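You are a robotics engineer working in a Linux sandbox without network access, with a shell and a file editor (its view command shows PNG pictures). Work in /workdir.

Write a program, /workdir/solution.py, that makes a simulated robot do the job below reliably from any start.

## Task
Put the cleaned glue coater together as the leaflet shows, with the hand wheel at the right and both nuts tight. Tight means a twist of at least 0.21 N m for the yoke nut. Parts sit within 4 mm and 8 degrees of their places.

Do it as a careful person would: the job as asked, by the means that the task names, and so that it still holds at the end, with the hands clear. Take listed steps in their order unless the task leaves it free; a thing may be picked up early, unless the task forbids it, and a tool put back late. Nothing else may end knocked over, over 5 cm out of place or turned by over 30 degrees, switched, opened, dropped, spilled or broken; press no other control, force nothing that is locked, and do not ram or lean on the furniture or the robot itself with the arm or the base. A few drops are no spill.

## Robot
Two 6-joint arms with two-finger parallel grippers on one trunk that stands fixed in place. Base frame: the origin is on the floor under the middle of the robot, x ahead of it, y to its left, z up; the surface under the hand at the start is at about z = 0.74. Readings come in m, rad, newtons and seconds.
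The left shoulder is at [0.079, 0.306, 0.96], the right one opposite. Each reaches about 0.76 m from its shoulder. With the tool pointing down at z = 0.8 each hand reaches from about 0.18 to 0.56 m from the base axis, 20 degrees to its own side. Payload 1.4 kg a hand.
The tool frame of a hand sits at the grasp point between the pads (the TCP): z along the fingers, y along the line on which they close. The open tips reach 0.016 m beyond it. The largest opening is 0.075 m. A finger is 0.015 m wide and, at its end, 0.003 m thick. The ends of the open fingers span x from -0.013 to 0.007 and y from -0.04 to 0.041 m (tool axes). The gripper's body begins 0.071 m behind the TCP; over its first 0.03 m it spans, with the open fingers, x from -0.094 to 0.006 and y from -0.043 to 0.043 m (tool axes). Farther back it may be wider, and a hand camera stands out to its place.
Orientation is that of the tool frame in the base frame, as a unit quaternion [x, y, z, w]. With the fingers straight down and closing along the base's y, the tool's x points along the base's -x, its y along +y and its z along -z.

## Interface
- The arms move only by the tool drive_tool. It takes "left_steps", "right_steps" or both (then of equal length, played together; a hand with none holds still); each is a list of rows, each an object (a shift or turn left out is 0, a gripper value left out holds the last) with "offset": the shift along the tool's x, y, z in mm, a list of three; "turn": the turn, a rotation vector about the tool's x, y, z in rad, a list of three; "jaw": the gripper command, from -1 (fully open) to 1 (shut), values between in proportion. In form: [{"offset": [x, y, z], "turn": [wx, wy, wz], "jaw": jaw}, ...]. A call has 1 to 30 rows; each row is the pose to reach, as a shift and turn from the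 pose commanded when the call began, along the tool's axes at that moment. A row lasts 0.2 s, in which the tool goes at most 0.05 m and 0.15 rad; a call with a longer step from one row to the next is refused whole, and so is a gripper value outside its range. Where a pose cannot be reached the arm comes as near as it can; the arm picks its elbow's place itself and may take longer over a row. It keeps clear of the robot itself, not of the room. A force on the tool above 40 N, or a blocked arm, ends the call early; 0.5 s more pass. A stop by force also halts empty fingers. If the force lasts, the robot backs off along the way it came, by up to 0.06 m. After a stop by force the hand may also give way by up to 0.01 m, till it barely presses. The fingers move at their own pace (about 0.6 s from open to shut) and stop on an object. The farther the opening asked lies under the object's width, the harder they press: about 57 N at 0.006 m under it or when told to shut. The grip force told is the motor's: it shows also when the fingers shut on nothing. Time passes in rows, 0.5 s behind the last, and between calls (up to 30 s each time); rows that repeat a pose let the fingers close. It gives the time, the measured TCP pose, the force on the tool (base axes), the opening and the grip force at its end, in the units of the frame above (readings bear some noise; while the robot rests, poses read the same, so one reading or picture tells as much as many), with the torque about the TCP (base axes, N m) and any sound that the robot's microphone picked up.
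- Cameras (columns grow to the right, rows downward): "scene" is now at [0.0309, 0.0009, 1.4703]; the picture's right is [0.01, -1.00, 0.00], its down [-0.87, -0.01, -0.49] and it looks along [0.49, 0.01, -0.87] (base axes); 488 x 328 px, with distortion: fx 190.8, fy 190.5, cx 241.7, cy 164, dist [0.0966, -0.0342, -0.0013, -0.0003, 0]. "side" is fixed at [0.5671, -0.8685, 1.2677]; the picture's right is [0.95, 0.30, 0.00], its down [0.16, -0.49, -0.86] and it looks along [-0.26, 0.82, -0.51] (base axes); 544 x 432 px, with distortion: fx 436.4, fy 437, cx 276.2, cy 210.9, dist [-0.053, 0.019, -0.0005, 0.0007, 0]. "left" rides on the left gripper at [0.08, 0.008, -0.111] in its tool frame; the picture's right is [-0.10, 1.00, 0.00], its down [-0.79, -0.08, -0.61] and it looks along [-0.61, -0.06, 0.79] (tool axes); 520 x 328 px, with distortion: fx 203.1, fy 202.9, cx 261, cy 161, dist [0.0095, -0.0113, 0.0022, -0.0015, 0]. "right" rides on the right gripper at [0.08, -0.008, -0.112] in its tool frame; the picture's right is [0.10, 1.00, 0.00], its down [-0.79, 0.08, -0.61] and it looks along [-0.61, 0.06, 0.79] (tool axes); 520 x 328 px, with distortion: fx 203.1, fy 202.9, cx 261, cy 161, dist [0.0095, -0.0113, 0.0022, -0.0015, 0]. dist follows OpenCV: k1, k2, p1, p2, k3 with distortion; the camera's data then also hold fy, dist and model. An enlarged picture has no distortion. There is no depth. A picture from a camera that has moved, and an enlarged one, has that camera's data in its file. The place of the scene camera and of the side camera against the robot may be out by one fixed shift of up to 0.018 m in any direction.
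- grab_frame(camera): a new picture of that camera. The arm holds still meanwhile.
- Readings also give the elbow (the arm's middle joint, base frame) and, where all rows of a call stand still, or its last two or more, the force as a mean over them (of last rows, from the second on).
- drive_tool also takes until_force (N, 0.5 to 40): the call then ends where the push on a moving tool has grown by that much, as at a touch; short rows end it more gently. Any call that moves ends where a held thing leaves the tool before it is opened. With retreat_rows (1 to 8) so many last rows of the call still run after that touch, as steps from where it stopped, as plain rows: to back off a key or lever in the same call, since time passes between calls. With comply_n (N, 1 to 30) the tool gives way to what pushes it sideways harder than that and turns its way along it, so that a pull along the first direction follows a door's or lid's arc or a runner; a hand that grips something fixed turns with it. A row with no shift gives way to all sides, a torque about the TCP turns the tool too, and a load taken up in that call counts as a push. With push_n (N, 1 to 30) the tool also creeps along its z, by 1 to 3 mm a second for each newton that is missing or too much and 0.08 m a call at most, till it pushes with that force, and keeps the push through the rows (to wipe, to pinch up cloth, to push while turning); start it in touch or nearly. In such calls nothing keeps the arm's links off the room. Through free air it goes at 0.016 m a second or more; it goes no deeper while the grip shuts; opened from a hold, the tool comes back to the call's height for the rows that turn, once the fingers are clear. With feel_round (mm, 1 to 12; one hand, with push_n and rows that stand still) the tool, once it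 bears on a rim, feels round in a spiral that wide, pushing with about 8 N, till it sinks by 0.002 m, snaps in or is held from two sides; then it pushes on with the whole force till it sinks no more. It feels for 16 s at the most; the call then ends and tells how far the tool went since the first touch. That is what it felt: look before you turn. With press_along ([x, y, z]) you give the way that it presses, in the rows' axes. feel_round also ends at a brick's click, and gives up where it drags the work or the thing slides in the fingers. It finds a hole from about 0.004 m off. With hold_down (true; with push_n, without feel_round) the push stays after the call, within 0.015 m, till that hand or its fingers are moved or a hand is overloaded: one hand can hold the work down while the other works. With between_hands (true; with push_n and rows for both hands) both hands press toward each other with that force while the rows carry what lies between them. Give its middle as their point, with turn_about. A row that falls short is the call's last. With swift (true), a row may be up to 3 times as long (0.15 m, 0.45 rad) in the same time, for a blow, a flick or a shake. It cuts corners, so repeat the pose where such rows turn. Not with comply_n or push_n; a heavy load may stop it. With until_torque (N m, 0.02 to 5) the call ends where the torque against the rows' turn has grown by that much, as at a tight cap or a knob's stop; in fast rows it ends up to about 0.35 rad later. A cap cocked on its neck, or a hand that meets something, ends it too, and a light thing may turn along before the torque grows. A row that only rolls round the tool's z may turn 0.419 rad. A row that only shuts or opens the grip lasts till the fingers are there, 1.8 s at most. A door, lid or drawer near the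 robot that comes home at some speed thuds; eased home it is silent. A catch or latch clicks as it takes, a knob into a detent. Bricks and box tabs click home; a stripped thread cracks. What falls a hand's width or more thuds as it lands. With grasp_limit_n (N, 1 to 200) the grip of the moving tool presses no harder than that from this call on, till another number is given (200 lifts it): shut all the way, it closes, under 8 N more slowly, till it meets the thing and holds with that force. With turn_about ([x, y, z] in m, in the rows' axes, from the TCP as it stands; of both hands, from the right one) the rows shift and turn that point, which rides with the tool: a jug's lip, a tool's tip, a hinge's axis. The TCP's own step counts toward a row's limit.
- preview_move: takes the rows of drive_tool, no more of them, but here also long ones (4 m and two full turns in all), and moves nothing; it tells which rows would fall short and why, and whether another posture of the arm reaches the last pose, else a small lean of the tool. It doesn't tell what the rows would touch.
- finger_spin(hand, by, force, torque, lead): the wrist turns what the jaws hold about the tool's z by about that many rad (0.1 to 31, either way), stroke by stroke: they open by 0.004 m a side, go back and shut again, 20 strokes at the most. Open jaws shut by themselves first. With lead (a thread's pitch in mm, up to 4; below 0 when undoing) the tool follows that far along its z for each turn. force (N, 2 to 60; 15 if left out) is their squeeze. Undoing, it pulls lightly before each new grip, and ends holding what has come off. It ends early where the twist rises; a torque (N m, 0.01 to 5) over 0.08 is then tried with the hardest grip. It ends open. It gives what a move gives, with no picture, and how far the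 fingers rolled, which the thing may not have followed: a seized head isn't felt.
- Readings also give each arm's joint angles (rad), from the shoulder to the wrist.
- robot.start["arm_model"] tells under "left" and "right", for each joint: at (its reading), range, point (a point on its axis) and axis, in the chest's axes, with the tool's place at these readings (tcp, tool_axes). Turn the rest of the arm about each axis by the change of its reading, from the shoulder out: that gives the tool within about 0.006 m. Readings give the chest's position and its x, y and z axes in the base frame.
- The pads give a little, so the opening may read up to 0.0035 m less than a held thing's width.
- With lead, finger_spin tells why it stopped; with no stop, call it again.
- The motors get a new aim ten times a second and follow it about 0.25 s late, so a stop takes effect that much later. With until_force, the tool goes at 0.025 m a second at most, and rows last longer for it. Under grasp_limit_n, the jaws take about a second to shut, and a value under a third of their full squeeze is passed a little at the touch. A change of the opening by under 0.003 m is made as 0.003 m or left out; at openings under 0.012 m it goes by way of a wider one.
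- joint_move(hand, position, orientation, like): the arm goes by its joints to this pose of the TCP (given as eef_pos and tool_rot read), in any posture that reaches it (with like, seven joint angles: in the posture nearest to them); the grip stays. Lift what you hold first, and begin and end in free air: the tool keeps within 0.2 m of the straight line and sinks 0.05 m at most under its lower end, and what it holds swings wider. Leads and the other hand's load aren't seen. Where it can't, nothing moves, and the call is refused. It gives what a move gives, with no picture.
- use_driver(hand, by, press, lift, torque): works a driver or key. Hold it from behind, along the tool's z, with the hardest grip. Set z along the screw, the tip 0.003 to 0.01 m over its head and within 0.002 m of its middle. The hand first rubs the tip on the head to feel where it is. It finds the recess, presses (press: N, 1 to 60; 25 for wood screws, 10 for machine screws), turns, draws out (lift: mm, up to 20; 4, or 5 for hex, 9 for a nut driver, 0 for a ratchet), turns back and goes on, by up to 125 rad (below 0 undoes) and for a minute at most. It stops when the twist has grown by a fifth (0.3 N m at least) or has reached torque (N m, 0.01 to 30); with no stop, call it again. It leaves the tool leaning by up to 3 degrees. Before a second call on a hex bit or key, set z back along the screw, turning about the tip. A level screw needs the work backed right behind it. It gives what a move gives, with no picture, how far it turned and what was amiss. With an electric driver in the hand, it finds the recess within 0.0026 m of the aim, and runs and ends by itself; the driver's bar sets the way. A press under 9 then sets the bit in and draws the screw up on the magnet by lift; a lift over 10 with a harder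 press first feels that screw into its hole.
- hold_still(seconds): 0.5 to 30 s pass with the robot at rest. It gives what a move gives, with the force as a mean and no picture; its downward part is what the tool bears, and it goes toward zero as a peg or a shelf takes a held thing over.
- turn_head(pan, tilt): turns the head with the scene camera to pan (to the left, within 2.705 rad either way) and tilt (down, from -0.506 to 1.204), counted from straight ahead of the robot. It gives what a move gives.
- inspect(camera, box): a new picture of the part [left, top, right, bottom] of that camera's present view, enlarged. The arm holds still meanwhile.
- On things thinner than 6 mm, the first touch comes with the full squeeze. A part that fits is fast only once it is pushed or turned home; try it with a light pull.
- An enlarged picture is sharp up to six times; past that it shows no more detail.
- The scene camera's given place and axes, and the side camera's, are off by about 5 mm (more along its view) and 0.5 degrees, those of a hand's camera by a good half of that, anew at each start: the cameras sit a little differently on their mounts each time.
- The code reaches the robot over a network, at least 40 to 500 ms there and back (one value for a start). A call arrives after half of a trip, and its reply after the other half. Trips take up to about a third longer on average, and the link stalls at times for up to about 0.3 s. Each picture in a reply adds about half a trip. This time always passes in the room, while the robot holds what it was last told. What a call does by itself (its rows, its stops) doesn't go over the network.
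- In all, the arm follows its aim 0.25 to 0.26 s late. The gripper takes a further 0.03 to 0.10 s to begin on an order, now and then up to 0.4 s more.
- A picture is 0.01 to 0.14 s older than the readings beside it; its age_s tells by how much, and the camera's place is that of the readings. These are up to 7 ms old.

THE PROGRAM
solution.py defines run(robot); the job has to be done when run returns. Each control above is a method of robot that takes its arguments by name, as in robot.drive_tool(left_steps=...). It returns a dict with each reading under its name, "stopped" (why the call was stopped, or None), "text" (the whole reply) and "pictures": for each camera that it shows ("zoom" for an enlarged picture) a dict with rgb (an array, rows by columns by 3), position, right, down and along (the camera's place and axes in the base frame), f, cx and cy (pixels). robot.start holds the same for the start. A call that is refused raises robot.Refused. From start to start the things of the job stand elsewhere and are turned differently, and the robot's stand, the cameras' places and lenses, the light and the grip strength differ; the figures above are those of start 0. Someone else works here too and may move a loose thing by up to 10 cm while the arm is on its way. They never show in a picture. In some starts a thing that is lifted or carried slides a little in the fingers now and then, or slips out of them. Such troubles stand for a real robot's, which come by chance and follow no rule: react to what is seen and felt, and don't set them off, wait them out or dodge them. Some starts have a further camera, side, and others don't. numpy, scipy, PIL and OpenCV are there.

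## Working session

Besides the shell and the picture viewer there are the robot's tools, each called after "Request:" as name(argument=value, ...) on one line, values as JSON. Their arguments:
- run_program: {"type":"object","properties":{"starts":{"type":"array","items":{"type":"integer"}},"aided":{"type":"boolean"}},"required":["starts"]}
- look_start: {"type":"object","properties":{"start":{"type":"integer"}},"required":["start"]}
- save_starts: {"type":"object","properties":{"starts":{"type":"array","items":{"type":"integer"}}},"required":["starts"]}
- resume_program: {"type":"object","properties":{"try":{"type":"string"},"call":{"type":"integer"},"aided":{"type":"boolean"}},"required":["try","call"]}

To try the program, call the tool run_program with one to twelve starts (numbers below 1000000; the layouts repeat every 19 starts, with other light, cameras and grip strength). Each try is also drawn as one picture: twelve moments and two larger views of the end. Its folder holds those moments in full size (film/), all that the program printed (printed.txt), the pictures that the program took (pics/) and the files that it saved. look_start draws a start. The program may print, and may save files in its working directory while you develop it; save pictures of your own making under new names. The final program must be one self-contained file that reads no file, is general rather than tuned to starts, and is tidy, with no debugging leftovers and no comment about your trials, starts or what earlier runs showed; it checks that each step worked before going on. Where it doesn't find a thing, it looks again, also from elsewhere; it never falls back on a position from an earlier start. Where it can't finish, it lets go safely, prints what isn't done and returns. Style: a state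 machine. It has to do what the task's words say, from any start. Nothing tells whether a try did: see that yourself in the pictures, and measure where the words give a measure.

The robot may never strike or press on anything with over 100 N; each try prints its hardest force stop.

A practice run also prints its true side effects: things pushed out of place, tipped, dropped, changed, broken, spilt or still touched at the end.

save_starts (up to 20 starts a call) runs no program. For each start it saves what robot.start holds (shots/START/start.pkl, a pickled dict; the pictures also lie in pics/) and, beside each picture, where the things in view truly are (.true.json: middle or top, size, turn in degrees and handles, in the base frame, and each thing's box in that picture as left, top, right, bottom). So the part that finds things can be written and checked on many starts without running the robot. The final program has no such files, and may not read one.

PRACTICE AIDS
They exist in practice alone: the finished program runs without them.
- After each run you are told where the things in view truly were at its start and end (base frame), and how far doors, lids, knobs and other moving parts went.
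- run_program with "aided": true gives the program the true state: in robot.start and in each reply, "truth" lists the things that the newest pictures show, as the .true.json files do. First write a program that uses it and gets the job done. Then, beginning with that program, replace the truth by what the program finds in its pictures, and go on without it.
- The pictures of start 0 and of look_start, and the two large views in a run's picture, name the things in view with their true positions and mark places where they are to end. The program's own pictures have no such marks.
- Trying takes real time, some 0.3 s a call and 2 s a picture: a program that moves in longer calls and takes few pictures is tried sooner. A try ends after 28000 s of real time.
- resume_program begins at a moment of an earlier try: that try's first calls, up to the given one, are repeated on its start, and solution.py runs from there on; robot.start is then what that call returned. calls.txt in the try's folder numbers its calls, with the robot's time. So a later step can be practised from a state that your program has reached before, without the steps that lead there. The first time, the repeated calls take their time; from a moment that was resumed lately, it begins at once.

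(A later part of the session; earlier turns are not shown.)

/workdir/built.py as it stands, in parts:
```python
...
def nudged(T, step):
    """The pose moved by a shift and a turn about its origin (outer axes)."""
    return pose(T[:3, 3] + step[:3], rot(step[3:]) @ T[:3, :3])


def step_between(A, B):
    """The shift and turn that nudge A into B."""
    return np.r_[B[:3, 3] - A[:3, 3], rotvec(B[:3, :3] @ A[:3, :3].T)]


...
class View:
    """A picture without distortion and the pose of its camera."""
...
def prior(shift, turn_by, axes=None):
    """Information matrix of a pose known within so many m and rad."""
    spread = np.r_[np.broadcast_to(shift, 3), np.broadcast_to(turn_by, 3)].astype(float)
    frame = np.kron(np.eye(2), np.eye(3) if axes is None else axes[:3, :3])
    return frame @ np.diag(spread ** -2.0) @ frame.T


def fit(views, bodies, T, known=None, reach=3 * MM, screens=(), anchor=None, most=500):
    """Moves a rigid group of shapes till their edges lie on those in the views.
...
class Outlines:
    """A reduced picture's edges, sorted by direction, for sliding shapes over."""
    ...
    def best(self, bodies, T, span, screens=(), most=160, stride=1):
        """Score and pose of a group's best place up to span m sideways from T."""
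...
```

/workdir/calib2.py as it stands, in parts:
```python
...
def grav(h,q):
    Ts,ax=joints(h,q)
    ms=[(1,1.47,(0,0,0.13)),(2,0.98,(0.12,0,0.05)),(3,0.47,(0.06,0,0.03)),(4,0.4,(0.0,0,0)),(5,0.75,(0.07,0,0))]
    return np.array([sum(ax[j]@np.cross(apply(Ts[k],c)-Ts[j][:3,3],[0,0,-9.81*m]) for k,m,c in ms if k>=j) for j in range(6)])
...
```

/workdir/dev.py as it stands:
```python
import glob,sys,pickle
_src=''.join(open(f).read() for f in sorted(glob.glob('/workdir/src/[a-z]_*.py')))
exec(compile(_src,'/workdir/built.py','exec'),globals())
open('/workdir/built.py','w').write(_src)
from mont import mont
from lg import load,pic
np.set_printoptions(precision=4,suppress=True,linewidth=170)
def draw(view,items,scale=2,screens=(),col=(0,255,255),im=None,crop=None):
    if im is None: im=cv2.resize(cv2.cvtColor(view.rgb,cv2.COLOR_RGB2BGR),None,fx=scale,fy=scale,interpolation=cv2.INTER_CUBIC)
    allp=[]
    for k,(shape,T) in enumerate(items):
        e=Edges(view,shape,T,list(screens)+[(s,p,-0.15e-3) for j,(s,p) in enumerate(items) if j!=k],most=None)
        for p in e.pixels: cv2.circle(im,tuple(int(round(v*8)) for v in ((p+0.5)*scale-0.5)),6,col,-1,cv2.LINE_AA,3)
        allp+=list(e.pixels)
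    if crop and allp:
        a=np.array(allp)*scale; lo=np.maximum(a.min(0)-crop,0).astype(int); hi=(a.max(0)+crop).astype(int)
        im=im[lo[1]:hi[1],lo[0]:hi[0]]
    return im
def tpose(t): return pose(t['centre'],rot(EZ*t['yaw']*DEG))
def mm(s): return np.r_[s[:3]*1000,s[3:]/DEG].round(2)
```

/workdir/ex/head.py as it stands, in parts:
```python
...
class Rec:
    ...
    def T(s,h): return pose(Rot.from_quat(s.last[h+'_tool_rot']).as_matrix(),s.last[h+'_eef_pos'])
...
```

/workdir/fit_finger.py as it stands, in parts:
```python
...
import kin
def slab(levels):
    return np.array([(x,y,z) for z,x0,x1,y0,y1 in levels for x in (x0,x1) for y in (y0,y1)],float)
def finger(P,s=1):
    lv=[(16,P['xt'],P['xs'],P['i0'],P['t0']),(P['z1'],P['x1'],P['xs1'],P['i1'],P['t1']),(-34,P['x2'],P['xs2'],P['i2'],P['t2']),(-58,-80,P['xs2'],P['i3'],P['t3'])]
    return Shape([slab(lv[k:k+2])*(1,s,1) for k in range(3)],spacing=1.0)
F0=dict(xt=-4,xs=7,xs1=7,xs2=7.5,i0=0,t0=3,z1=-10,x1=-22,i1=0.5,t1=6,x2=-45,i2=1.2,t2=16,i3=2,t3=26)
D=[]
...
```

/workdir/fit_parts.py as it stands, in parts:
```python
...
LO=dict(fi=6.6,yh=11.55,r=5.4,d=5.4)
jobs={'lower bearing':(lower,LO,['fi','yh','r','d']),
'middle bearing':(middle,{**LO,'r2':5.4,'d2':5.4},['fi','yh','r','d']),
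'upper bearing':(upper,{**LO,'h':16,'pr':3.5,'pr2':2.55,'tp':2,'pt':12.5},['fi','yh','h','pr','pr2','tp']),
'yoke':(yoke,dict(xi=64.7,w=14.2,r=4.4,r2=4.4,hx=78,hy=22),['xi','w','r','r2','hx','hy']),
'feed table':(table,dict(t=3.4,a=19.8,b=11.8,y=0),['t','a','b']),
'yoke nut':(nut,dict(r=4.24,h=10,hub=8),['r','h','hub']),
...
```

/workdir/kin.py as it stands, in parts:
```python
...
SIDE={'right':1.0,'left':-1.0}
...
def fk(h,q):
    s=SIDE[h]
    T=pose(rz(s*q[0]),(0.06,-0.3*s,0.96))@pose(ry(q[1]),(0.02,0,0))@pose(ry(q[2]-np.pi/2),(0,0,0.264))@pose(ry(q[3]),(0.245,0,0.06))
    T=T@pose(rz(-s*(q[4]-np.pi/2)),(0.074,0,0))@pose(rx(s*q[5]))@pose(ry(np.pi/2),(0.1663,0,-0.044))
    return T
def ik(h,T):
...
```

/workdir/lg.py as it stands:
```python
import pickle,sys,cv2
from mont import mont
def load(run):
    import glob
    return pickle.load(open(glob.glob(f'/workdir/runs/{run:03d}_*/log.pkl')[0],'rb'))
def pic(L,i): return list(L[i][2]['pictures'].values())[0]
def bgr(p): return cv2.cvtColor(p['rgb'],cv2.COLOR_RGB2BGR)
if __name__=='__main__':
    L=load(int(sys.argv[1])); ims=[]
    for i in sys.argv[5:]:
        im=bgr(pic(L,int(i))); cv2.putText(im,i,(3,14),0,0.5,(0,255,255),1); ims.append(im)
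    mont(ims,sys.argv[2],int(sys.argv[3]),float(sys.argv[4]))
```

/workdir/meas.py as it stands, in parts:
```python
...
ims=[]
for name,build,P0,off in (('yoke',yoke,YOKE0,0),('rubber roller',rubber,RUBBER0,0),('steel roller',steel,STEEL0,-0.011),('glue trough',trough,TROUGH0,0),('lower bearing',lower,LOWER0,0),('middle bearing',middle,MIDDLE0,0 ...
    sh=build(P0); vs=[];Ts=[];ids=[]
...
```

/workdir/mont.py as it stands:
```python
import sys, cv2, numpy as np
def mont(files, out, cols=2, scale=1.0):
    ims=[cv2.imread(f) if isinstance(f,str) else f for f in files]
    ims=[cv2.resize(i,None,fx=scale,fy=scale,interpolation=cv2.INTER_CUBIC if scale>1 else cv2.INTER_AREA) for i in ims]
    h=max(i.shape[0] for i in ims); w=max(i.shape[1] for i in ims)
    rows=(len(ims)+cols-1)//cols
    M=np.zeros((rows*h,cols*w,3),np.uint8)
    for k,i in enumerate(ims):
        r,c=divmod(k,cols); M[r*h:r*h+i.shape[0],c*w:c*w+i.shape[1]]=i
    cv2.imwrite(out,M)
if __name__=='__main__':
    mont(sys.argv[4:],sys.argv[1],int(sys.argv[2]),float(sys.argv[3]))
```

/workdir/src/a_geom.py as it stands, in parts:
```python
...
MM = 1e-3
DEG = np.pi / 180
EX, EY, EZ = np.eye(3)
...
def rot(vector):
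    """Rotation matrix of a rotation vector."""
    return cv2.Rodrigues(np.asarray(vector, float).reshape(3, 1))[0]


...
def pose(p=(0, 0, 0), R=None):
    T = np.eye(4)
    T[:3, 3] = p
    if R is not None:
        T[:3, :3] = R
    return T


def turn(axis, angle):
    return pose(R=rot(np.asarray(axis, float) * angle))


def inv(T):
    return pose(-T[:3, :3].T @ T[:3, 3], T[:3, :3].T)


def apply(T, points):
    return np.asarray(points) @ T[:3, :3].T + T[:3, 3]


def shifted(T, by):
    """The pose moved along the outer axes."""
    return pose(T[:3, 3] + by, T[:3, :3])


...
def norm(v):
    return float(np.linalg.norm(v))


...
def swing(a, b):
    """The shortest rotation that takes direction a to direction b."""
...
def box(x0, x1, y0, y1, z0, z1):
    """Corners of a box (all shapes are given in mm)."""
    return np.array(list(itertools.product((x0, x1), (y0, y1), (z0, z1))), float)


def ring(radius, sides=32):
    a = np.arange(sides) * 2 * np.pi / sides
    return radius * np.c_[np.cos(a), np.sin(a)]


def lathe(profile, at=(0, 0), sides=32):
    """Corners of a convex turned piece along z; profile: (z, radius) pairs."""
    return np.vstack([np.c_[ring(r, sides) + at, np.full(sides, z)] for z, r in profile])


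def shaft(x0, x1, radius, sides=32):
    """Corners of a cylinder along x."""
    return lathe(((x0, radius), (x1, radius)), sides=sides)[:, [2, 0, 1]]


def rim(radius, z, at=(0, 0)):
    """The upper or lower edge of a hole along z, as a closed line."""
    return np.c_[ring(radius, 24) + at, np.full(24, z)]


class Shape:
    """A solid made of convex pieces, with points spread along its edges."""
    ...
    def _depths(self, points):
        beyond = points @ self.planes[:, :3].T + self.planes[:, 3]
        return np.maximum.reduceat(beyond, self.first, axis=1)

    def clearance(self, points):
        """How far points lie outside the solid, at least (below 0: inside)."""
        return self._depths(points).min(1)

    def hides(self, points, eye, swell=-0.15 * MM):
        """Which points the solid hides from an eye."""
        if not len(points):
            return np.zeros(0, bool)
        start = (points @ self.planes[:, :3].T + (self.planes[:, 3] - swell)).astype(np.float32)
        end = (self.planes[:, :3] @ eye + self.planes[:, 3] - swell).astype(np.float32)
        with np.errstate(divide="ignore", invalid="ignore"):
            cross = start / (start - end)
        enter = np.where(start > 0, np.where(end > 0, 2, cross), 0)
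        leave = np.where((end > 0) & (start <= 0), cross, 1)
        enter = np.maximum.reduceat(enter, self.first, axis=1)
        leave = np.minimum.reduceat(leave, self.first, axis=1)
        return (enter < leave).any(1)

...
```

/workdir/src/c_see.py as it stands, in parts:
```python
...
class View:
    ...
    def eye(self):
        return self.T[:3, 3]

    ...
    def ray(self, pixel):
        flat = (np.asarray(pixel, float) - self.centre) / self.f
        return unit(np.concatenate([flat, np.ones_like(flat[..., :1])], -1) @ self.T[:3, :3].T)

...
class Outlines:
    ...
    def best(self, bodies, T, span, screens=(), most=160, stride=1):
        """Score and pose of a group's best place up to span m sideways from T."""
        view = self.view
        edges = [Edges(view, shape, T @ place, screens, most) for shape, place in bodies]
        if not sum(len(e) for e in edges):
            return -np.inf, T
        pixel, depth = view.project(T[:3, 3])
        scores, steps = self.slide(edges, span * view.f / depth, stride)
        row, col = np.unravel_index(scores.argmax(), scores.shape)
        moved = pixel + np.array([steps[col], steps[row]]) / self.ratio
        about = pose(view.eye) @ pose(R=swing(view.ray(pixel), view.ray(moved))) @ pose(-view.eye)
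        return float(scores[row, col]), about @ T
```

View /workdir/v/a.png

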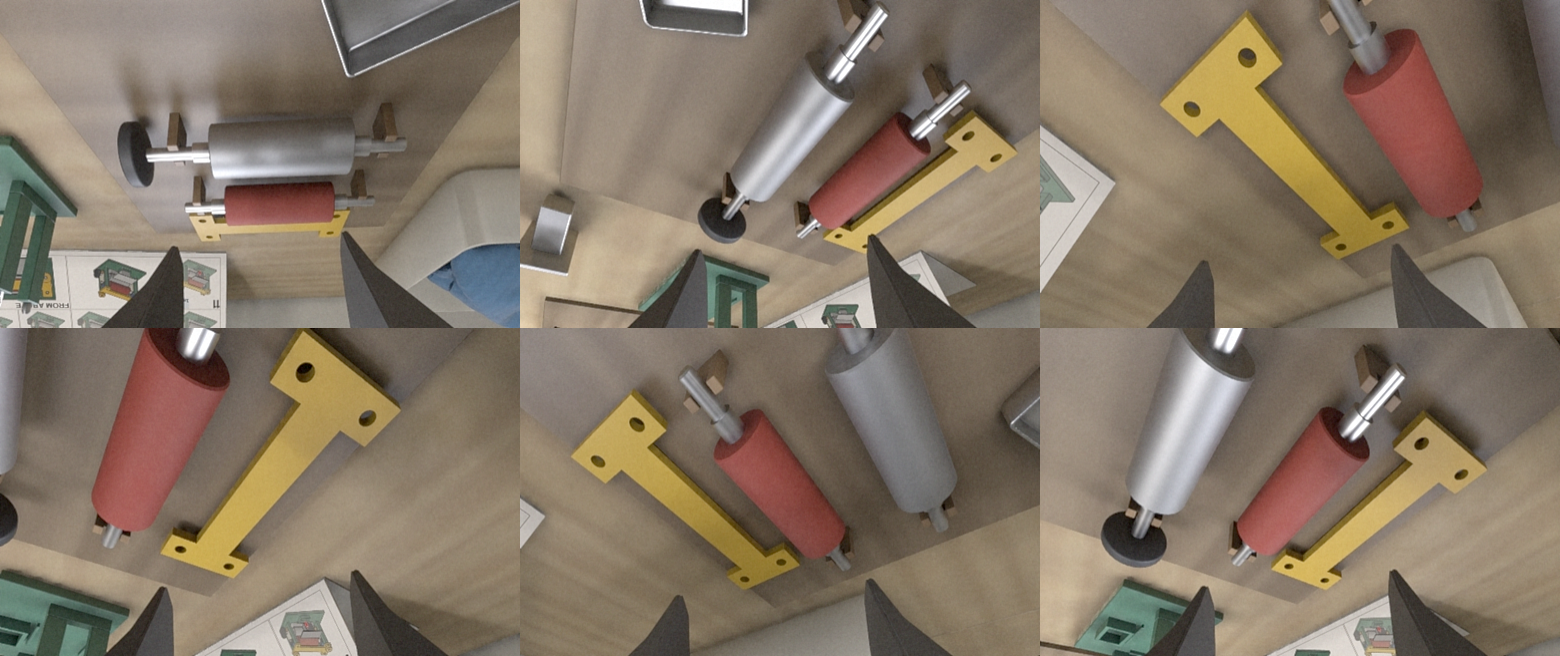

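```bash
cd /workdir; python3 - <<'E'
s=open('src/a_geom.py').read()
s=s.replace('''def inv(T):
    return pose(-T[:3, :3].T @ T[:3, 3], T[:3, :3].T)
''','''def inv(T):
    """Inverse of a pose or of a stack of poses."""
    back = np.zeros_like(T)
    back[..., :3, :3] = np.swapaxes(T[..., :3, :3], -1, -2)
    back[..., :3, 3] = -np.einsum("...ji,...j->...i", T[..., :3, :3], T[..., :3, 3])
    back[..., 3, 3] = 1
    return back
''')
s=s.replace('''    """The pose moved along the outer axes."""
    return pose(T[:3, 3] + by, T[:3, :3])
''','''    """A pose, or a stack of poses, moved along the outer axes."""
    moved = T.copy()
    moved[..., :3, 3] += by
    return moved


def backed(T, by):
    """A pose, or a stack of poses, drawn back along its own z."""
    return shifted(T, -by * T[..., :3, 2])


def about(point, R):
    """The motion that turns space about a point."""
    return pose(point - R @ point, R)
''')
s=s.replace('''def rim(radius''','''def slab(levels):
    """Corners of a piece with oblong sections; levels: (z, x0, x1, y0, y1)."""
    return np.array([(x, y, z) for z, *ends in levels for x in ends[:2] for y in ends[2:]], float)


def rim(radius''')
s=s.replace('''    def hides(self''','''    def skin(self, spacing):
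        """Points spread over the surface, the edges included."""
        points = []
        for corners in self.pieces:
            for triangle in corners[ConvexHull(corners).simplices]:
                sides = np.linalg.norm(np.roll(triangle, 1, 0) - np.roll(triangle, 2, 0), axis=1)
                a, b, c = np.roll(triangle, -sides.argmax(), 0)
                u, v = np.meshgrid(*(np.linspace(0, 1, int(2 * norm(p - a) / spacing) + 2) for p in (b, c)))
                within = u + v <= 1 + 1e-9
                points.append(a + np.outer(u[within], b - a) + np.outer(v[within], c - a))
        points = np.vstack(points)
        points = points[np.argsort(-self._depths(points).min(1).round(4), kind="stable")]
        points = np.vstack([self.points[~self.smooth], points[self.clearance(points) > -0.5 * MM]])
        return points[np.unique(np.floor(points / spacing + 0.37), axis=0, return_index=True)[1]]

    def hides(self''')
open('src/a_geom.py','w').write(s)
s=open('src/c_see.py').read()
s=s.replace('''        about = pose(view.eye) @ pose(R=swing(view.ray(pixel), view.ray(moved))) @ pose(-view.eye)
        return float(scores[row, col]), about @ T''','''        return float(scores[row, col]), about(view.eye, swing(view.ray(pixel), view.ray(moved))) @ T''')
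open('src/c_see.py','w').write(s)
E
cat > src/b_parts.py <<'E'


# ---------------------------------------------------------------- the gripper

TIP = 16 * MM
WIDEST = 75 * MM
FINGER_LEVELS = ((16, -6, 5.5, 0.2, 2.9), (-9.4, -24.8, 5.5, 0.3, 7.2), (-34, -47.2, 6, 2, 16.6),
                 (-52, -74, 7, 2, 25), (-56, -95, 7, 2, 26), (-71, -95, 7, 0, 27))
FINGER = [slab(FINGER_LEVELS[k:k + 2]) for k in range(5)]
PALM = [box(-85, 0, -43, 43, -71, -61), box(-96, 8, -45, 45, -90, -71),
        box(-96, -70, -19, 19, -116, -90), box(-20, 80, -14, 14, -132, -116),
        lathe(((-195, 32), (-90, 32)), (-44, 0), 12),
        np.array([(87 + x, y, -122 + z) for x, z in ring(20, 4) for y in (-23, 23)])]
FINGER_ENDS = {s: Shape([p * (1, s, 1) for p in FINGER[:2]], spacing=1) for s in (-1, 1)}
FINGER_SCREENS = {s: Shape([p * (1, s, 1) for p in FINGER], spacing=50) for s in (-1, 1)}
PALM_SCREEN = Shape(PALM[:2], spacing=50)


class Field:
    """How far each point round a solid lies from it, looked up in a grid."""

    FAR = 25 * MM

    def __init__(self, pieces, cell):
        self.cell = cell
        corners = np.vstack(pieces) * MM
        self.low = corners.min(0) - self.FAR
        size = np.ceil((corners.max(0) + self.FAR - self.low) / cell).astype(int)
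        self.grid = np.full(size, self.FAR, np.float32)
        for piece in pieces:
            solid = Shape([piece], spacing=50)
            first = ((solid.low - self.FAR - self.low) / cell).astype(int)
            last = np.minimum(((solid.high + self.FAR - self.low) / cell).astype(int), size)
            x, y, z = np.ix_(*(self.low[k] + (np.arange(first[k], last[k]) + 0.5) * cell for k in range(3)))
            part = self.grid[tuple(map(slice, first, last))]
            beyond = np.maximum(np.maximum(abs(x - np.clip(x, solid.low[0], solid.high[0])),
                                           abs(y - np.clip(y, solid.low[1], solid.high[1]))),
                                abs(z - np.clip(z, solid.low[2], solid.high[2])))
            beyond[beyond == 0] = -1
            for a, b, c, d in solid.planes:
                np.maximum(beyond, a * x + b * y + c * z + d, out=beyond)
            np.minimum(part, beyond, out=part)
        self.grid[[0, -1]] = self.grid[:, [0, -1]] = self.grid[:, :, [0, -1]] = self.FAR

    def __call__(self, x, y, z):
        index = [np.clip(((v - low) / self.cell).astype(np.int32), 0, n - 1)
                 for v, low, n in zip((x, y, z), self.low, self.grid.shape)]
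        return self.grid[index[0], index[1], index[2]]


FINGER_FIELD, PALM_FIELD = Field(FINGER, 1 * MM), Field(PALM, 2 * MM)
FINGER_CORNERS, PALM_CORNERS = np.vstack(FINGER) * MM, np.vstack(PALM) * MM


def gripper_clearance(tools, gaps, points):
    """For each tool pose and opening, how far the gripper stays from the points."""
    gaps = np.broadcast_to(gaps, len(tools))
    least = np.full(len(tools), Field.FAR)
    chunk = max(1, 400000 // max(len(points), 1))
    for k in range(0, len(tools) if len(points) else 0, chunk):
        back = inv(tools[k:k + chunk]).astype(np.float32)
        x, y, z = np.moveaxis(back[:, :3, :3] @ points.T.astype(np.float32) + back[:, :3, 3:], 1, 0)
        finger = FINGER_FIELD(x, np.abs(y) - gaps[k:k + chunk, None].astype(np.float32) / 2, z)
        least[k:k + chunk] = np.minimum(finger, PALM_FIELD(x, y, z)).min(1)
    return least


def gripper_corners(tools, gaps):
    """The corners of the gripper for each tool pose and opening."""
    half = np.broadcast_to(gaps, len(tools))[:, None, None] / 2 * EY
    fingers = FINGER_CORNERS + half
    local = np.concatenate([fingers, fingers * (1, -1, 1), PALM_CORNERS + 0 * half], 1)
    return local @ np.swapaxes(tools[:, :3, :3], 1, 2) + tools[:, None, :3, 3]


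def gripper_screens(tool, gap, swell=1.2 * MM):
    """The gripper as something that hides things from a camera."""
    fingers = [(FINGER_SCREENS[s], tool @ pose(s * gap / 2 * EY), swell) for s in (-1, 1)]
    return fingers + [(PALM_SCREEN, tool, swell)]


# ---------------------------------------------------------------- the parts
# Each part has the frame's axes when it is in place: x along the rollers
# toward the hand wheel, y toward the back, z up.

SIDES = (-1, 1)
POST_X, STUD_Y, POST_TOP, STUD_TOP, SOCKET_Y, SOCKET_TOP = 78, 22, 121.5, 148, -54, 26


def frame_shape():
    rounded, sharp = [box(-100, 100, -80.3, 44.7, 0, 12)], []
    for s in SIDES:
        rounded.append(box(72 * s, 84 * s, -32, 32, 12, 25.7))
        for t in SIDES:
            rounded.append(box(72 * s, 84 * s, 12.2 * t, 32 * t, 25.7, POST_TOP))
            radius, top = (3.7, STUD_TOP) if s == t else (3.5, 133.5)
            sharp.append(lathe(((POST_TOP, radius), (top - 1.7, radius), (top, 2.5)),
                               (POST_X * s, STUD_Y * t), 20))
        sharp += [box(-30, 30, 29.8 * s, 31.4 * s, 12, 16), box(60.3 * s, 61.9 * s, -14.5, 14.5, 12, 16),
                  box(20.3 * s, 24.5 * s, SOCKET_Y - 16.5, SOCKET_Y + 16.5, 12, SOCKET_TOP),
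                  box(-20.3, 20.3, SOCKET_Y + 12.4 * s, SOCKET_Y + 16.5 * s, 12, SOCKET_TOP)]
    return Shape(rounded + sharp, spacing=2, rounding=[1.8] * len(rounded) + [0] * len(sharp))


def grooved(solid_z, groove_z, radius=5.4):
    """A bearing's body between two levels, with a half-round groove at the second."""
    a = np.linspace(-np.pi / 2, np.pi / 2, 7)
    y, z = radius * np.sin(a), groove_z + np.sign(solid_z - groove_z) * radius * np.cos(a)
    return [box(-10, 10, radius * s, 11.7 * s, solid_z, groove_z) for s in SIDES] + [
        np.array([(x, y[k], level) for x in (-10, 10) for k in (i, i + 1) for level in (solid_z, z[k])])
        for i in range(6)]


def flanges(z0, z1):
    return [box(6.65 * s, 10 * s, 11.7 * t, 16 * t, z0, z1) for s in SIDES for t in SIDES]


def roller(half, right_end):
    return ([shaft(-half, half, 20, 48), shaft(-94, -67, 4.9, 20), shaft(67, right_end, 4.9, 20)]
            + [shaft(half * s, 67 * s, 7.2, 20) for s in SIDES])


def trough_shape():
    walls = [box(-58.5, 58.5, 26.6 * s, 28 * s, -9.6, 11) for s in SIDES]
    ends = [box(57.1 * s, 58.5 * s, -26.6, 26.6, -9.6, 11) for s in SIDES]
    return Shape([box(-58.5, 58.5, -28, 28, -11, -9.6)] + walls + ends, spacing=2)


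def yoke_shape():
    holes = [(rim(4.4, 4 * u, (POST_X * s, STUD_Y * t)), u * EZ) for s in SIDES for t in SIDES for u in SIDES]
    ends = [box(64.7 * s, 91 * s, -34, 34, -4, 4) for s in SIDES]
    return Shape([box(-64.7, 64.7, -14.2, 14.2, -4, 4)] + ends, holes)


def turns(axis, count):
    return [turn(axis, 2 * np.pi * k / count) for k in range(count)]


def with_flip(alike, axis):
    return alike + [S @ turn(axis, np.pi) for S in alike]


class Hold:
    """Two opposite faces that the fingers can close on (mm).

    anchors lie midway between the faces; depths say how far along the fingers
    an anchor may lie; cants are the angles by which the fingers may be askew
    about the part's x.
    """

    def __init__(self, axis, width, anchors, depths, worth=0.0, area=110, cants=(0,), spare=9):
        self.axis, self.width, self.anchors = axis, width * MM, np.array(anchors, float) * MM
        self.depths, self.worth, self.area = np.array(depths) * MM, worth, area * MM ** 2
        self.cants, self.spare = np.array(cants) * DEG, spare * MM


class Kind:
    """A sort of part: its shape, its symmetry, how it may be held and how it may lie."""

    def __init__(self, name, shape, alike, holds, downs=(), mass=0.03):
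        self.name, self.shape, self.alike, self.holds = name, shape, np.array(alike), holds
        self.mass = mass
        self.rests = [pose(R=swing(down, -EZ)) for down in [-EZ, *downs]]
        self.cloud = shape.skin(4 * MM)
        self._grips = None

    @property
    def grips(self):
        if self._grips is None:
            self._grips = Grips(self)
        return self._grips

    def lowest(self, T):
        return float(apply(T, self.shape.corners)[:, 2].min())

    def nearest(self, T, other):
        """Of the poses that look like T, the one turned most like the other."""
        return max(T @ self.alike, key=lambda A: np.sum(A[:3, :3] * other[:3, :3]))


def along_x(reach, step, y=0, z=0):
    return [(x, y, z) for x in range(-reach, reach + 1, step)]


def bearing_holds(levels, height, middle=0):
    depths = (4, 9, 12, 15, 18)
    return [Hold(EX, 20, [(0, y, z) for z in levels for y in (-6, 0, 6)], depths, area=150),
            Hold(EY, 32, [(8.3 * s, 0, z) for z in levels for s in SIDES], (6, 9, 12, 14), -0.8, 80),
            Hold(EZ, height, [(0, 11 * s, middle) for s in SIDES], (4, 9, 13), -0.4, 100)]


FRAME = Kind("frame", frame_shape(), [np.eye(4)],
             [Hold(EX, 49, [(0, SOCKET_Y, 20)], (10, 12, 14), area=150),
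              Hold(EY, 33, [(0, SOCKET_Y, 20)], (10, 12, 14), area=150)], mass=0)
TROUGH = Kind("trough", trough_shape(), turns(EZ, 2),
              [Hold(EY, 56, along_x(30, 15, z=4), (7, 11), area=160),
               Hold(EY, 1.4, along_x(30, 15, 27.3, 5), (9, 12), -0.4, 140),
               Hold(EX, 1.4, [(57.8, 0, 5)], (9, 12), -0.6, 140)], [EZ], mass=0.1)
LOWER = Kind("lower bearing", Shape(grooved(-8, 8) + flanges(-8, 8), spacing=1), turns(EZ, 2),
             bearing_holds([0], 16), [EZ, EX, EY], mass=0.06)
MIDDLE = Kind("middle bearing", Shape(grooved(0, 21) + grooved(0, -21) + flanges(-21, 21), spacing=1),
              with_flip(turns(EZ, 2), EX), bearing_holds([0, 12], 42), [EX, EY])
UPPER = Kind("upper bearing", Shape(grooved(3.4, -12.5) + flanges(-12.5, 3.4)
                                    + [lathe(((3.4, 3.5), (10.4, 3.5), (12.5, 2.55)), sides=20)], spacing=1),
             turns(EZ, 2), bearing_holds([-4.5], 16, -4.5), [EX, EY, (0, 0.58, 0.81), (0.81, 0, 0.58)])
SLEEVE = Kind("sleeve", Shape([lathe(((-10, 8), (10, 8)))], [(rim(3.9, 10 * s), s * EZ) for s in SIDES], 1),
              with_flip(turns(EZ, 36), EX),
              [Hold(EY, 16, [(0, 0, z) for z in (-4, 0, 4)], (2, 6, 9, 12), area=90, spare=7),
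               Hold(EZ, 20, [(0, 0, 0)], (6, 10), -0.6, 80)], [EX], mass=0.01)
NUT = Kind("nut", Shape([lathe(((-2.1, 15), (8, 15)), sides=12), lathe(((-8, 8.3), (-2.1, 8.3)), sides=24)],
                        [(rim(4.2, 8 * s), s * EZ) for s in SIDES], 1), turns(EZ, 36),
           [Hold(EY, 29.4, [(0, 0, 3)], (4, 7, 10, 12), area=80)], [EZ, (0.67, 0, -0.74)], mass=0.06)
STEEL = Kind("steel roller", Shape(roller(52.7, 106.7) + [shaft(106.7, 116, 24, 48)], spacing=2), turns(EX, 36),
             [Hold(EY, 40, along_x(40, 10), (4, 9), spare=10)], mass=0.5)
RUBBER = Kind("rubber roller", Shape(roller(53.7, 94), spacing=2), with_flip(turns(EX, 36), EZ),
              [Hold(EY, 40, along_x(40, 10), (4, 9), spare=10)], mass=0.25)
YOKE = Kind("yoke", yoke_shape(), with_flip(turns(EZ, 2), EX),
            [Hold(EY, 28.4, along_x(40, 20), (8, 11, 14), area=100, cants=(-24, -16, -8, 0, 8, 16, 24)),
             Hold(EX, 26.3, [(77.85, 25, 0)], (8, 11, 14), -0.8, 90)], mass=0.15)
FEED = Kind("feed table", Shape([box(-50, 50, -22, 22, 21.1, 24.5), box(-19.8, 19.8, -11.8, 11.8, -24.5, 21.1)],
                                spacing=2), turns(EZ, 2),
            [Hold(EY, 44, along_x(30, 15, z=22.8), (3, 7, 10), -0.2, 50, (-16, -8, 0, 8, 16)),
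             Hold(EX, 39.6, [(0, 0, z) for z in (-12, -3, 6, 13)], (6, 11), area=150),
             Hold(EY, 23.6, [(8, 0, z) for z in (-12, -3, 6)], (6, 11), area=150),
             Hold(EZ, 3.4, [(38, -14, 22.8), (38, 14, 22.8), (38, 0, 22.8)], (6,), -0.8, 150)],
            [EZ, (0.835, 0, -0.55), (0, 0.976, -0.218)], mass=0.1)
STANDS = Shape([box(73 * s, 83 * s, -14, 14, -28, 6) for s in SIDES], spacing=4).skin(4 * MM)


class Grips:
    """All ways to hold a kind of part: tool poses in the part's axes, and their worth."""

    def __init__(self, kind):
        found = [self._on(kind, hold) for hold in kind.holds]
        G, width, spare, worth = (np.concatenate(column) for column in zip(*found))
        probe = np.sin(np.arange(16.0)).reshape(4, 4) * (1, 1, 1, 30)
        marks = np.einsum("sij,njk,ik->sn", kind.alike, G, probe).min(0)
        keep = np.unique(marks.round(6), return_index=True)[1]
        keep = keep[gripper_clearance(G[keep], width[keep] + 8 * MM, kind.cloud) > 2.4 * MM]
        self.G, self.width, self.worth = G[keep], width[keep], worth[keep]
        self.opening = np.minimum(self.width + 2 * spare[keep], WIDEST)

    @staticmethod
    def _on(kind, hold):
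        u, v = np.roll(hold.axis, 1), np.roll(hold.axis, 2)
        steps = np.arange(-26, 26.1, 1.3) * MM
        a = np.arange(72)[:, None] * 5 * DEG
        rows = []
        for anchor, sign, cant in itertools.product(hold.anchors, SIDES, hold.cants):
            face = anchor + (steps[:, None, None] * u + steps[:, None] * v).reshape(-1, 3)
            for side in SIDES:
                face = face[kind.shape.clearance(face + side * (hold.width / 2 - 0.6 * MM) * hold.axis) <= 0]
            z = np.cos(a) * u + np.sin(a) * v
            y = np.tile(sign * hold.axis, (len(z), 1))
            axes = np.stack([np.cross(y, z), y, z], 2)
            sunk = hold.width / 2 * abs(np.tan(cant))
            for depth in hold.depths:
                local = (face - anchor) @ axes + (-1.5 * MM, 0, depth)
                behind = TIP - local[..., 2]
                pad = ((behind > 0.5 * MM) & (behind < 28 * MM) & (local[..., 0] < 5.5 * MM)
                       & (local[..., 0] > -6 * MM - 0.73 * behind))
                count = pad.sum(1)
                middle = (pad @ face) / np.maximum(count, 1)[:, None]
                lever = np.linalg.norm(np.cross(middle, hold.axis), axis=1)
                cover = np.minimum(count * (1.3 * MM) ** 2 / hold.area, 1)
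                worth = (hold.worth - 2 * (1 - cover) - lever * (10 + 60 * kind.mass)
                         - (0.3 + 1.5 * abs(cant)) * (cant != 0))
                G = np.tile(np.eye(4), (len(z), 1, 1))
                G[:, :3, :3] = rot(cant * EX) @ axes
                G[:, :3, 3] = anchor - G[:, :3, :3] @ (-1.5 * MM, 0, depth - sunk)
                good = (cover > 0.45) & ((cant == 0) | (np.abs(z[:, 0]) < 0.8))
                rows.append((G[good], worth[good]))
        G, worth = (np.concatenate(column) for column in zip(*rows))
        return G, np.full(len(G), hold.width), np.full(len(G), hold.spare), worth
E
python3 - <<'E'
import time
t=time.time()
from dev import *
print('load',time.time()-t)
for k in (FRAME,TROUGH,LOWER,MIDDLE,UPPER,SLEEVE,NUT,STEEL,RUBBER,YOKE,FEED):
    t=time.time(); g=k.grips; print(k.name,len(k.cloud),len(g.G),np.unique(g.width*1000,return_counts=True),round(time.time()-t,2),g.worth.max().round(2))
E
```

```text
load 1.6193928718566895
frame 5872 57 (array([49.]), array([57])) 0.18 -0.53
trough 1044 1106 (array([ 1.4, 56. ]), array([474, 632])) 0.14 -0.02
lower bearing 210 2048 (array([16., 20., 32.]), array([ 428, 1044,  576])) 0.05 -0.0
middle bearing 452 2659 (array([20., 32., 42.]), array([1582,  864,  213])) 0.14 -0.0
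upper bearing 224 1659 (array([16., 20., 32.]), array([  39, 1044,  576])) 0.05 -0.0
sleeve 100 434 (array([16., 20.]), array([430,   4])) 0.03 -0.0
nut 190 288 (array([29.4]), array([288])) 0.01 -0.56
steel roller 1615 767 (array([40.]), array([767])) 0.12 -0.01
rubber roller 1291 450 (array([40.]), array([450])) 0.09 -0.01
yoke 1230 1763 (array([26.3, 28.4]), array([ 160, 1603])) 0.24 -0.0
feed table 1021 4199 (array([ 3.4, 23.6, 39.6, 44. ]), array([ 254,  409,  242, 3294])) 0.27 -0.03
```

```bash
cd /workdir; sed -i 's/(4, 7, 10, 12), area=80)/(4, 7, 10, 12), area=50)/' src/b_parts.py; cat > calib4.py <<'E'
from dev import *
import kin
from scipy.optimize import least_squares
def locate(v,sh,T,span=0.04,size=None,rots=(0,)):
    o=Outlines(v,v.f/norm(v.eye-T[:3,3])*(size or sh.radius/45))
    c=sorted([o.best([(sh,np.eye(4))],T@turn(EZ,r*DEG),span) for r in rots],key=lambda x:-x[0])[:3]
    fs=[fit([v],[(sh,np.eye(4))],T,prior(0.02,0.1),reach=max(sh.radius/20,2e-3)) for s,T in c]
    return max(fs,key=lambda f:f.score)
import os
if not os.path.exists('cal6b.pkl'):
  L=load(6); t=L[0][2]['truth'][0]; T0=tpose(t)@pose((0,0.0175,-0.074)); D={'right':[],'left':[]}
  for i,e in enumerate(L):
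    if len(e)>3 and isinstance(e[3],str):
        v=View(pic(L,i)); f=locate(v,FRAME.shape,T0,0.04,2e-3,(-4,0,4))
        if f.share>0.45: D[e[4]].append((e[5],v.T,inv(v.T)@f.T,L[i-1][2],e[6],f.information))
  pickle.dump((D,T0),open('cal6b.pkl','wb'))
D,T0=pickle.load(open('cal6b.pkl','rb'))
from calib2 import grav
for h in D:
    d=D[h]
    mounts=[inv(kin.fk(h,q))@C for q,C,*_ in d]
    M=pose(np.mean([m[:3,3] for m in mounts],0),Rotation.from_matrix([m[:3,:3] for m in mounts]).mean().as_matrix())
    qs=np.array([kin.ik(h,C@inv(M)) for q,C,*_ in d]); G=[grav(h,q) for q in qs]
    mv=np.sign(np.diff(qs,axis=0,prepend=qs[:1]))
    def res(x,mode,raw=False):
        out=[];F=T0; Mt=M@nudged(np.eye(4),x[4:10])
        for q,g,m,(_,C,O,r,Tc,_) in zip(qs,G,mv,d):
            dq=x[10:16]+x[16:22]*g*(mode>0)+x[22:28]*m*(mode==2)+x[22:28]*(q-qs.mean(0))*(mode==3)
            O=O.copy(); O[:3,3]*=1+x[28]*(mode==4)
            A=kin.fk(h,q+dq); B=F@inv(O)@inv(Mt)
            A=nudged(pose((0.06,-0.3*kin.SIDE[h],0.92)),x[29:35]*0.3)@pose((-0.06,0.3*kin.SIDE[h],-0.92))@A
            s=step_between(A,B); out.append(np.r_[s[:3]/1e-3,s[3:]/(0.2*DEG)])
        if raw: return np.array(out)*[1,1,1,.2,.2,.2]
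        return np.r_[np.ravel(out),x[:3]/0.5e-3,x[3]/(0.4*DEG),x[4:7]/3e-3,x[7:10]/(0.4*DEG),x[10:]/0.05]
    print(h,len(d),'G mean',np.mean(G,0).round(2),'std',np.std(G,0).round(2))
    for mode in range(5):
        r=least_squares(res,np.zeros(35),args=(mode,),x_scale=0.01,loss='soft_l1')
        print(mode,'rms',np.sqrt((res(r.x,mode,True)**2).mean(0)).round(2),'mount',mm(r.x[4:10]),'scale',r.x[28].round(4))
        print('     dq',(r.x[10:16]/DEG).round(2),'c',(r.x[16:22]/DEG).round(2),(r.x[22:28]/DEG).round(2),mm(r.x[29:35]*.3))
E
python3 calib4.py
```

```text
right 22 G mean [0.   7.2  5.82 0.65 0.04 0.  ] std [0.   2.61 0.23 0.19 0.13 0.  ]
0 rms [0.63 0.83 0.47 0.15 0.17 0.18] mount [-0.17 -1.11 -0.78 -0.1  -0.22 -0.09] scale -0.0
     dq [-0.28  1.    0.13 -0.78  0.56  2.32] c [ 0. -0.  0. -0.  0. -0.] [ 0.  0. -0.  0. -0. -0.] [-5.92  3.01 -2.14 -0.3  -1.22 -0.03]
1 rms [0.6  0.8  0.45 0.1  0.1  0.2 ] mount [-0.26 -2.34  0.85 -0.13 -0.2  -0.08] scale -0.0
     dq [-0.27  1.19 -0.42 -0.83  0.52  2.31] c [-0.    0.02  0.11  0.27  1.63  0.  ] [ 0. -0. -0. -0.  0. -0.] [-5.55  3.16 -0.86 -0.09 -1.67 -0.03]
2 rms [0.58 0.8  0.47 0.08 0.1  0.18] mount [-0.2  -2.35  0.73 -0.1  -0.19 -0.08] scale 0.0
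     dq [-0.25  1.07 -0.18 -0.85  0.59  2.34] c [-0.    0.03  0.07  0.25  1.03  0.  ] [ 0.   -0.04 -0.01 -0.01 -0.08 -0.07] [-5.53  3.15 -0.81 -0.08 -1.6  -0.02]
3 rms [0.55 0.64 0.44 0.1  0.1  0.2 ] mount [-0.2  -2.3   1.42 -0.15 -0.21 -0.09] scale -0.0
     dq [-0.26  0.81 -0.2  -0.67  0.54  2.32] c [-0.    0.06  0.05  0.32  1.04  0.  ] [ 0.25 -0.1   0.22  0.09 -0.22  0.1 ] [-5.32  2.84 -1.26 -0.11 -1.65 -0.02]
4 rms [0.57 0.61 0.43 0.1  0.1  0.2 ] mount [-0.16 -1.79  2.15 -0.15 -0.22 -0.1 ] scale -0.0064
     dq [-0.26  0.98 -0.45 -0.69  0.53  2.32] c [ 0.    0.02  0.11  0.27  1.52 -0.  ] [-0.  0. -0.  0. -0.  0.] [-4.38  3.73 -3.27 -0.11 -1.6  -0.02]
left 22 G mean [ 0.    7.67  5.78  0.58  0.07 -0.  ] std [0.   2.17 0.26 0.26 0.15 0.  ]
0 rms [0.6  0.72 0.33 0.12 0.1  0.15] mount [ 0.87 -1.26 -4.03 -0.07  0.09  0.01] scale 0.0
     dq [-0.39  0.7  -0.09 -1.27 -2.11  0.61] c [-0. -0.  0. -0. -0. -0.] [-0. -0. -0.  0. -0.  0.] [-6.59  3.21 -4.74  0.54 -1.15  0.04]
1 rms [0.58 0.72 0.36 0.09 0.07 0.13] mount [ 0.78 -2.51 -2.49 -0.1   0.1   0.02] scale 0.0
     dq [-0.38  0.83 -0.43 -1.4  -2.11  0.61] c [ 0.    0.02  0.07  0.3   1.25 -0.  ] [ 0. -0.  0.  0. -0.  0.] [-6.33  3.23 -3.23  0.33 -1.49  0.04]
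2 rms [0.54 0.58 0.3  0.08 0.06 0.11] mount [ 0.93 -2.56 -2.22 -0.09  0.09  0.01] scale 0.0
     dq [-0.43  0.59 -0.23 -1.26 -2.08  0.56] c [-0.    0.03  0.03  0.33  1.03  0.  ] [ 0.08 -0.02  0.03  0.   -0.02 -0.  ] [-6.16  2.89 -3.83  0.32 -1.45  0.04]
3 rms [0.58 0.71 0.35 0.08 0.07 0.13] mount [ 0.72 -2.57 -2.34 -0.09  0.09  0.02] scale -0.0
     dq [-0.36  0.12 -0.06 -1.1  -2.06  0.63] c [-0.    0.09 -0.03  0.29  0.6   0.  ] [ 0.12 -0.44  0.1  -0.09 -0.23 -0.01] [-5.85  3.33 -4.46  0.34 -1.45  0.03]
4 rms [0.56 0.71 0.35 0.09 0.07 0.13] mount [ 0.7  -2.48 -1.64 -0.11  0.11  0.03] scale -0.0039
     dq [-0.35  0.59 -0.31 -1.17 -2.11  0.64] c [-0.    0.03  0.04  0.35  1.22  0.  ] [ 0.  0. -0. -0. -0.  0.] [-5.21  2.78 -5.22  0.34 -1.46  0.03]
```

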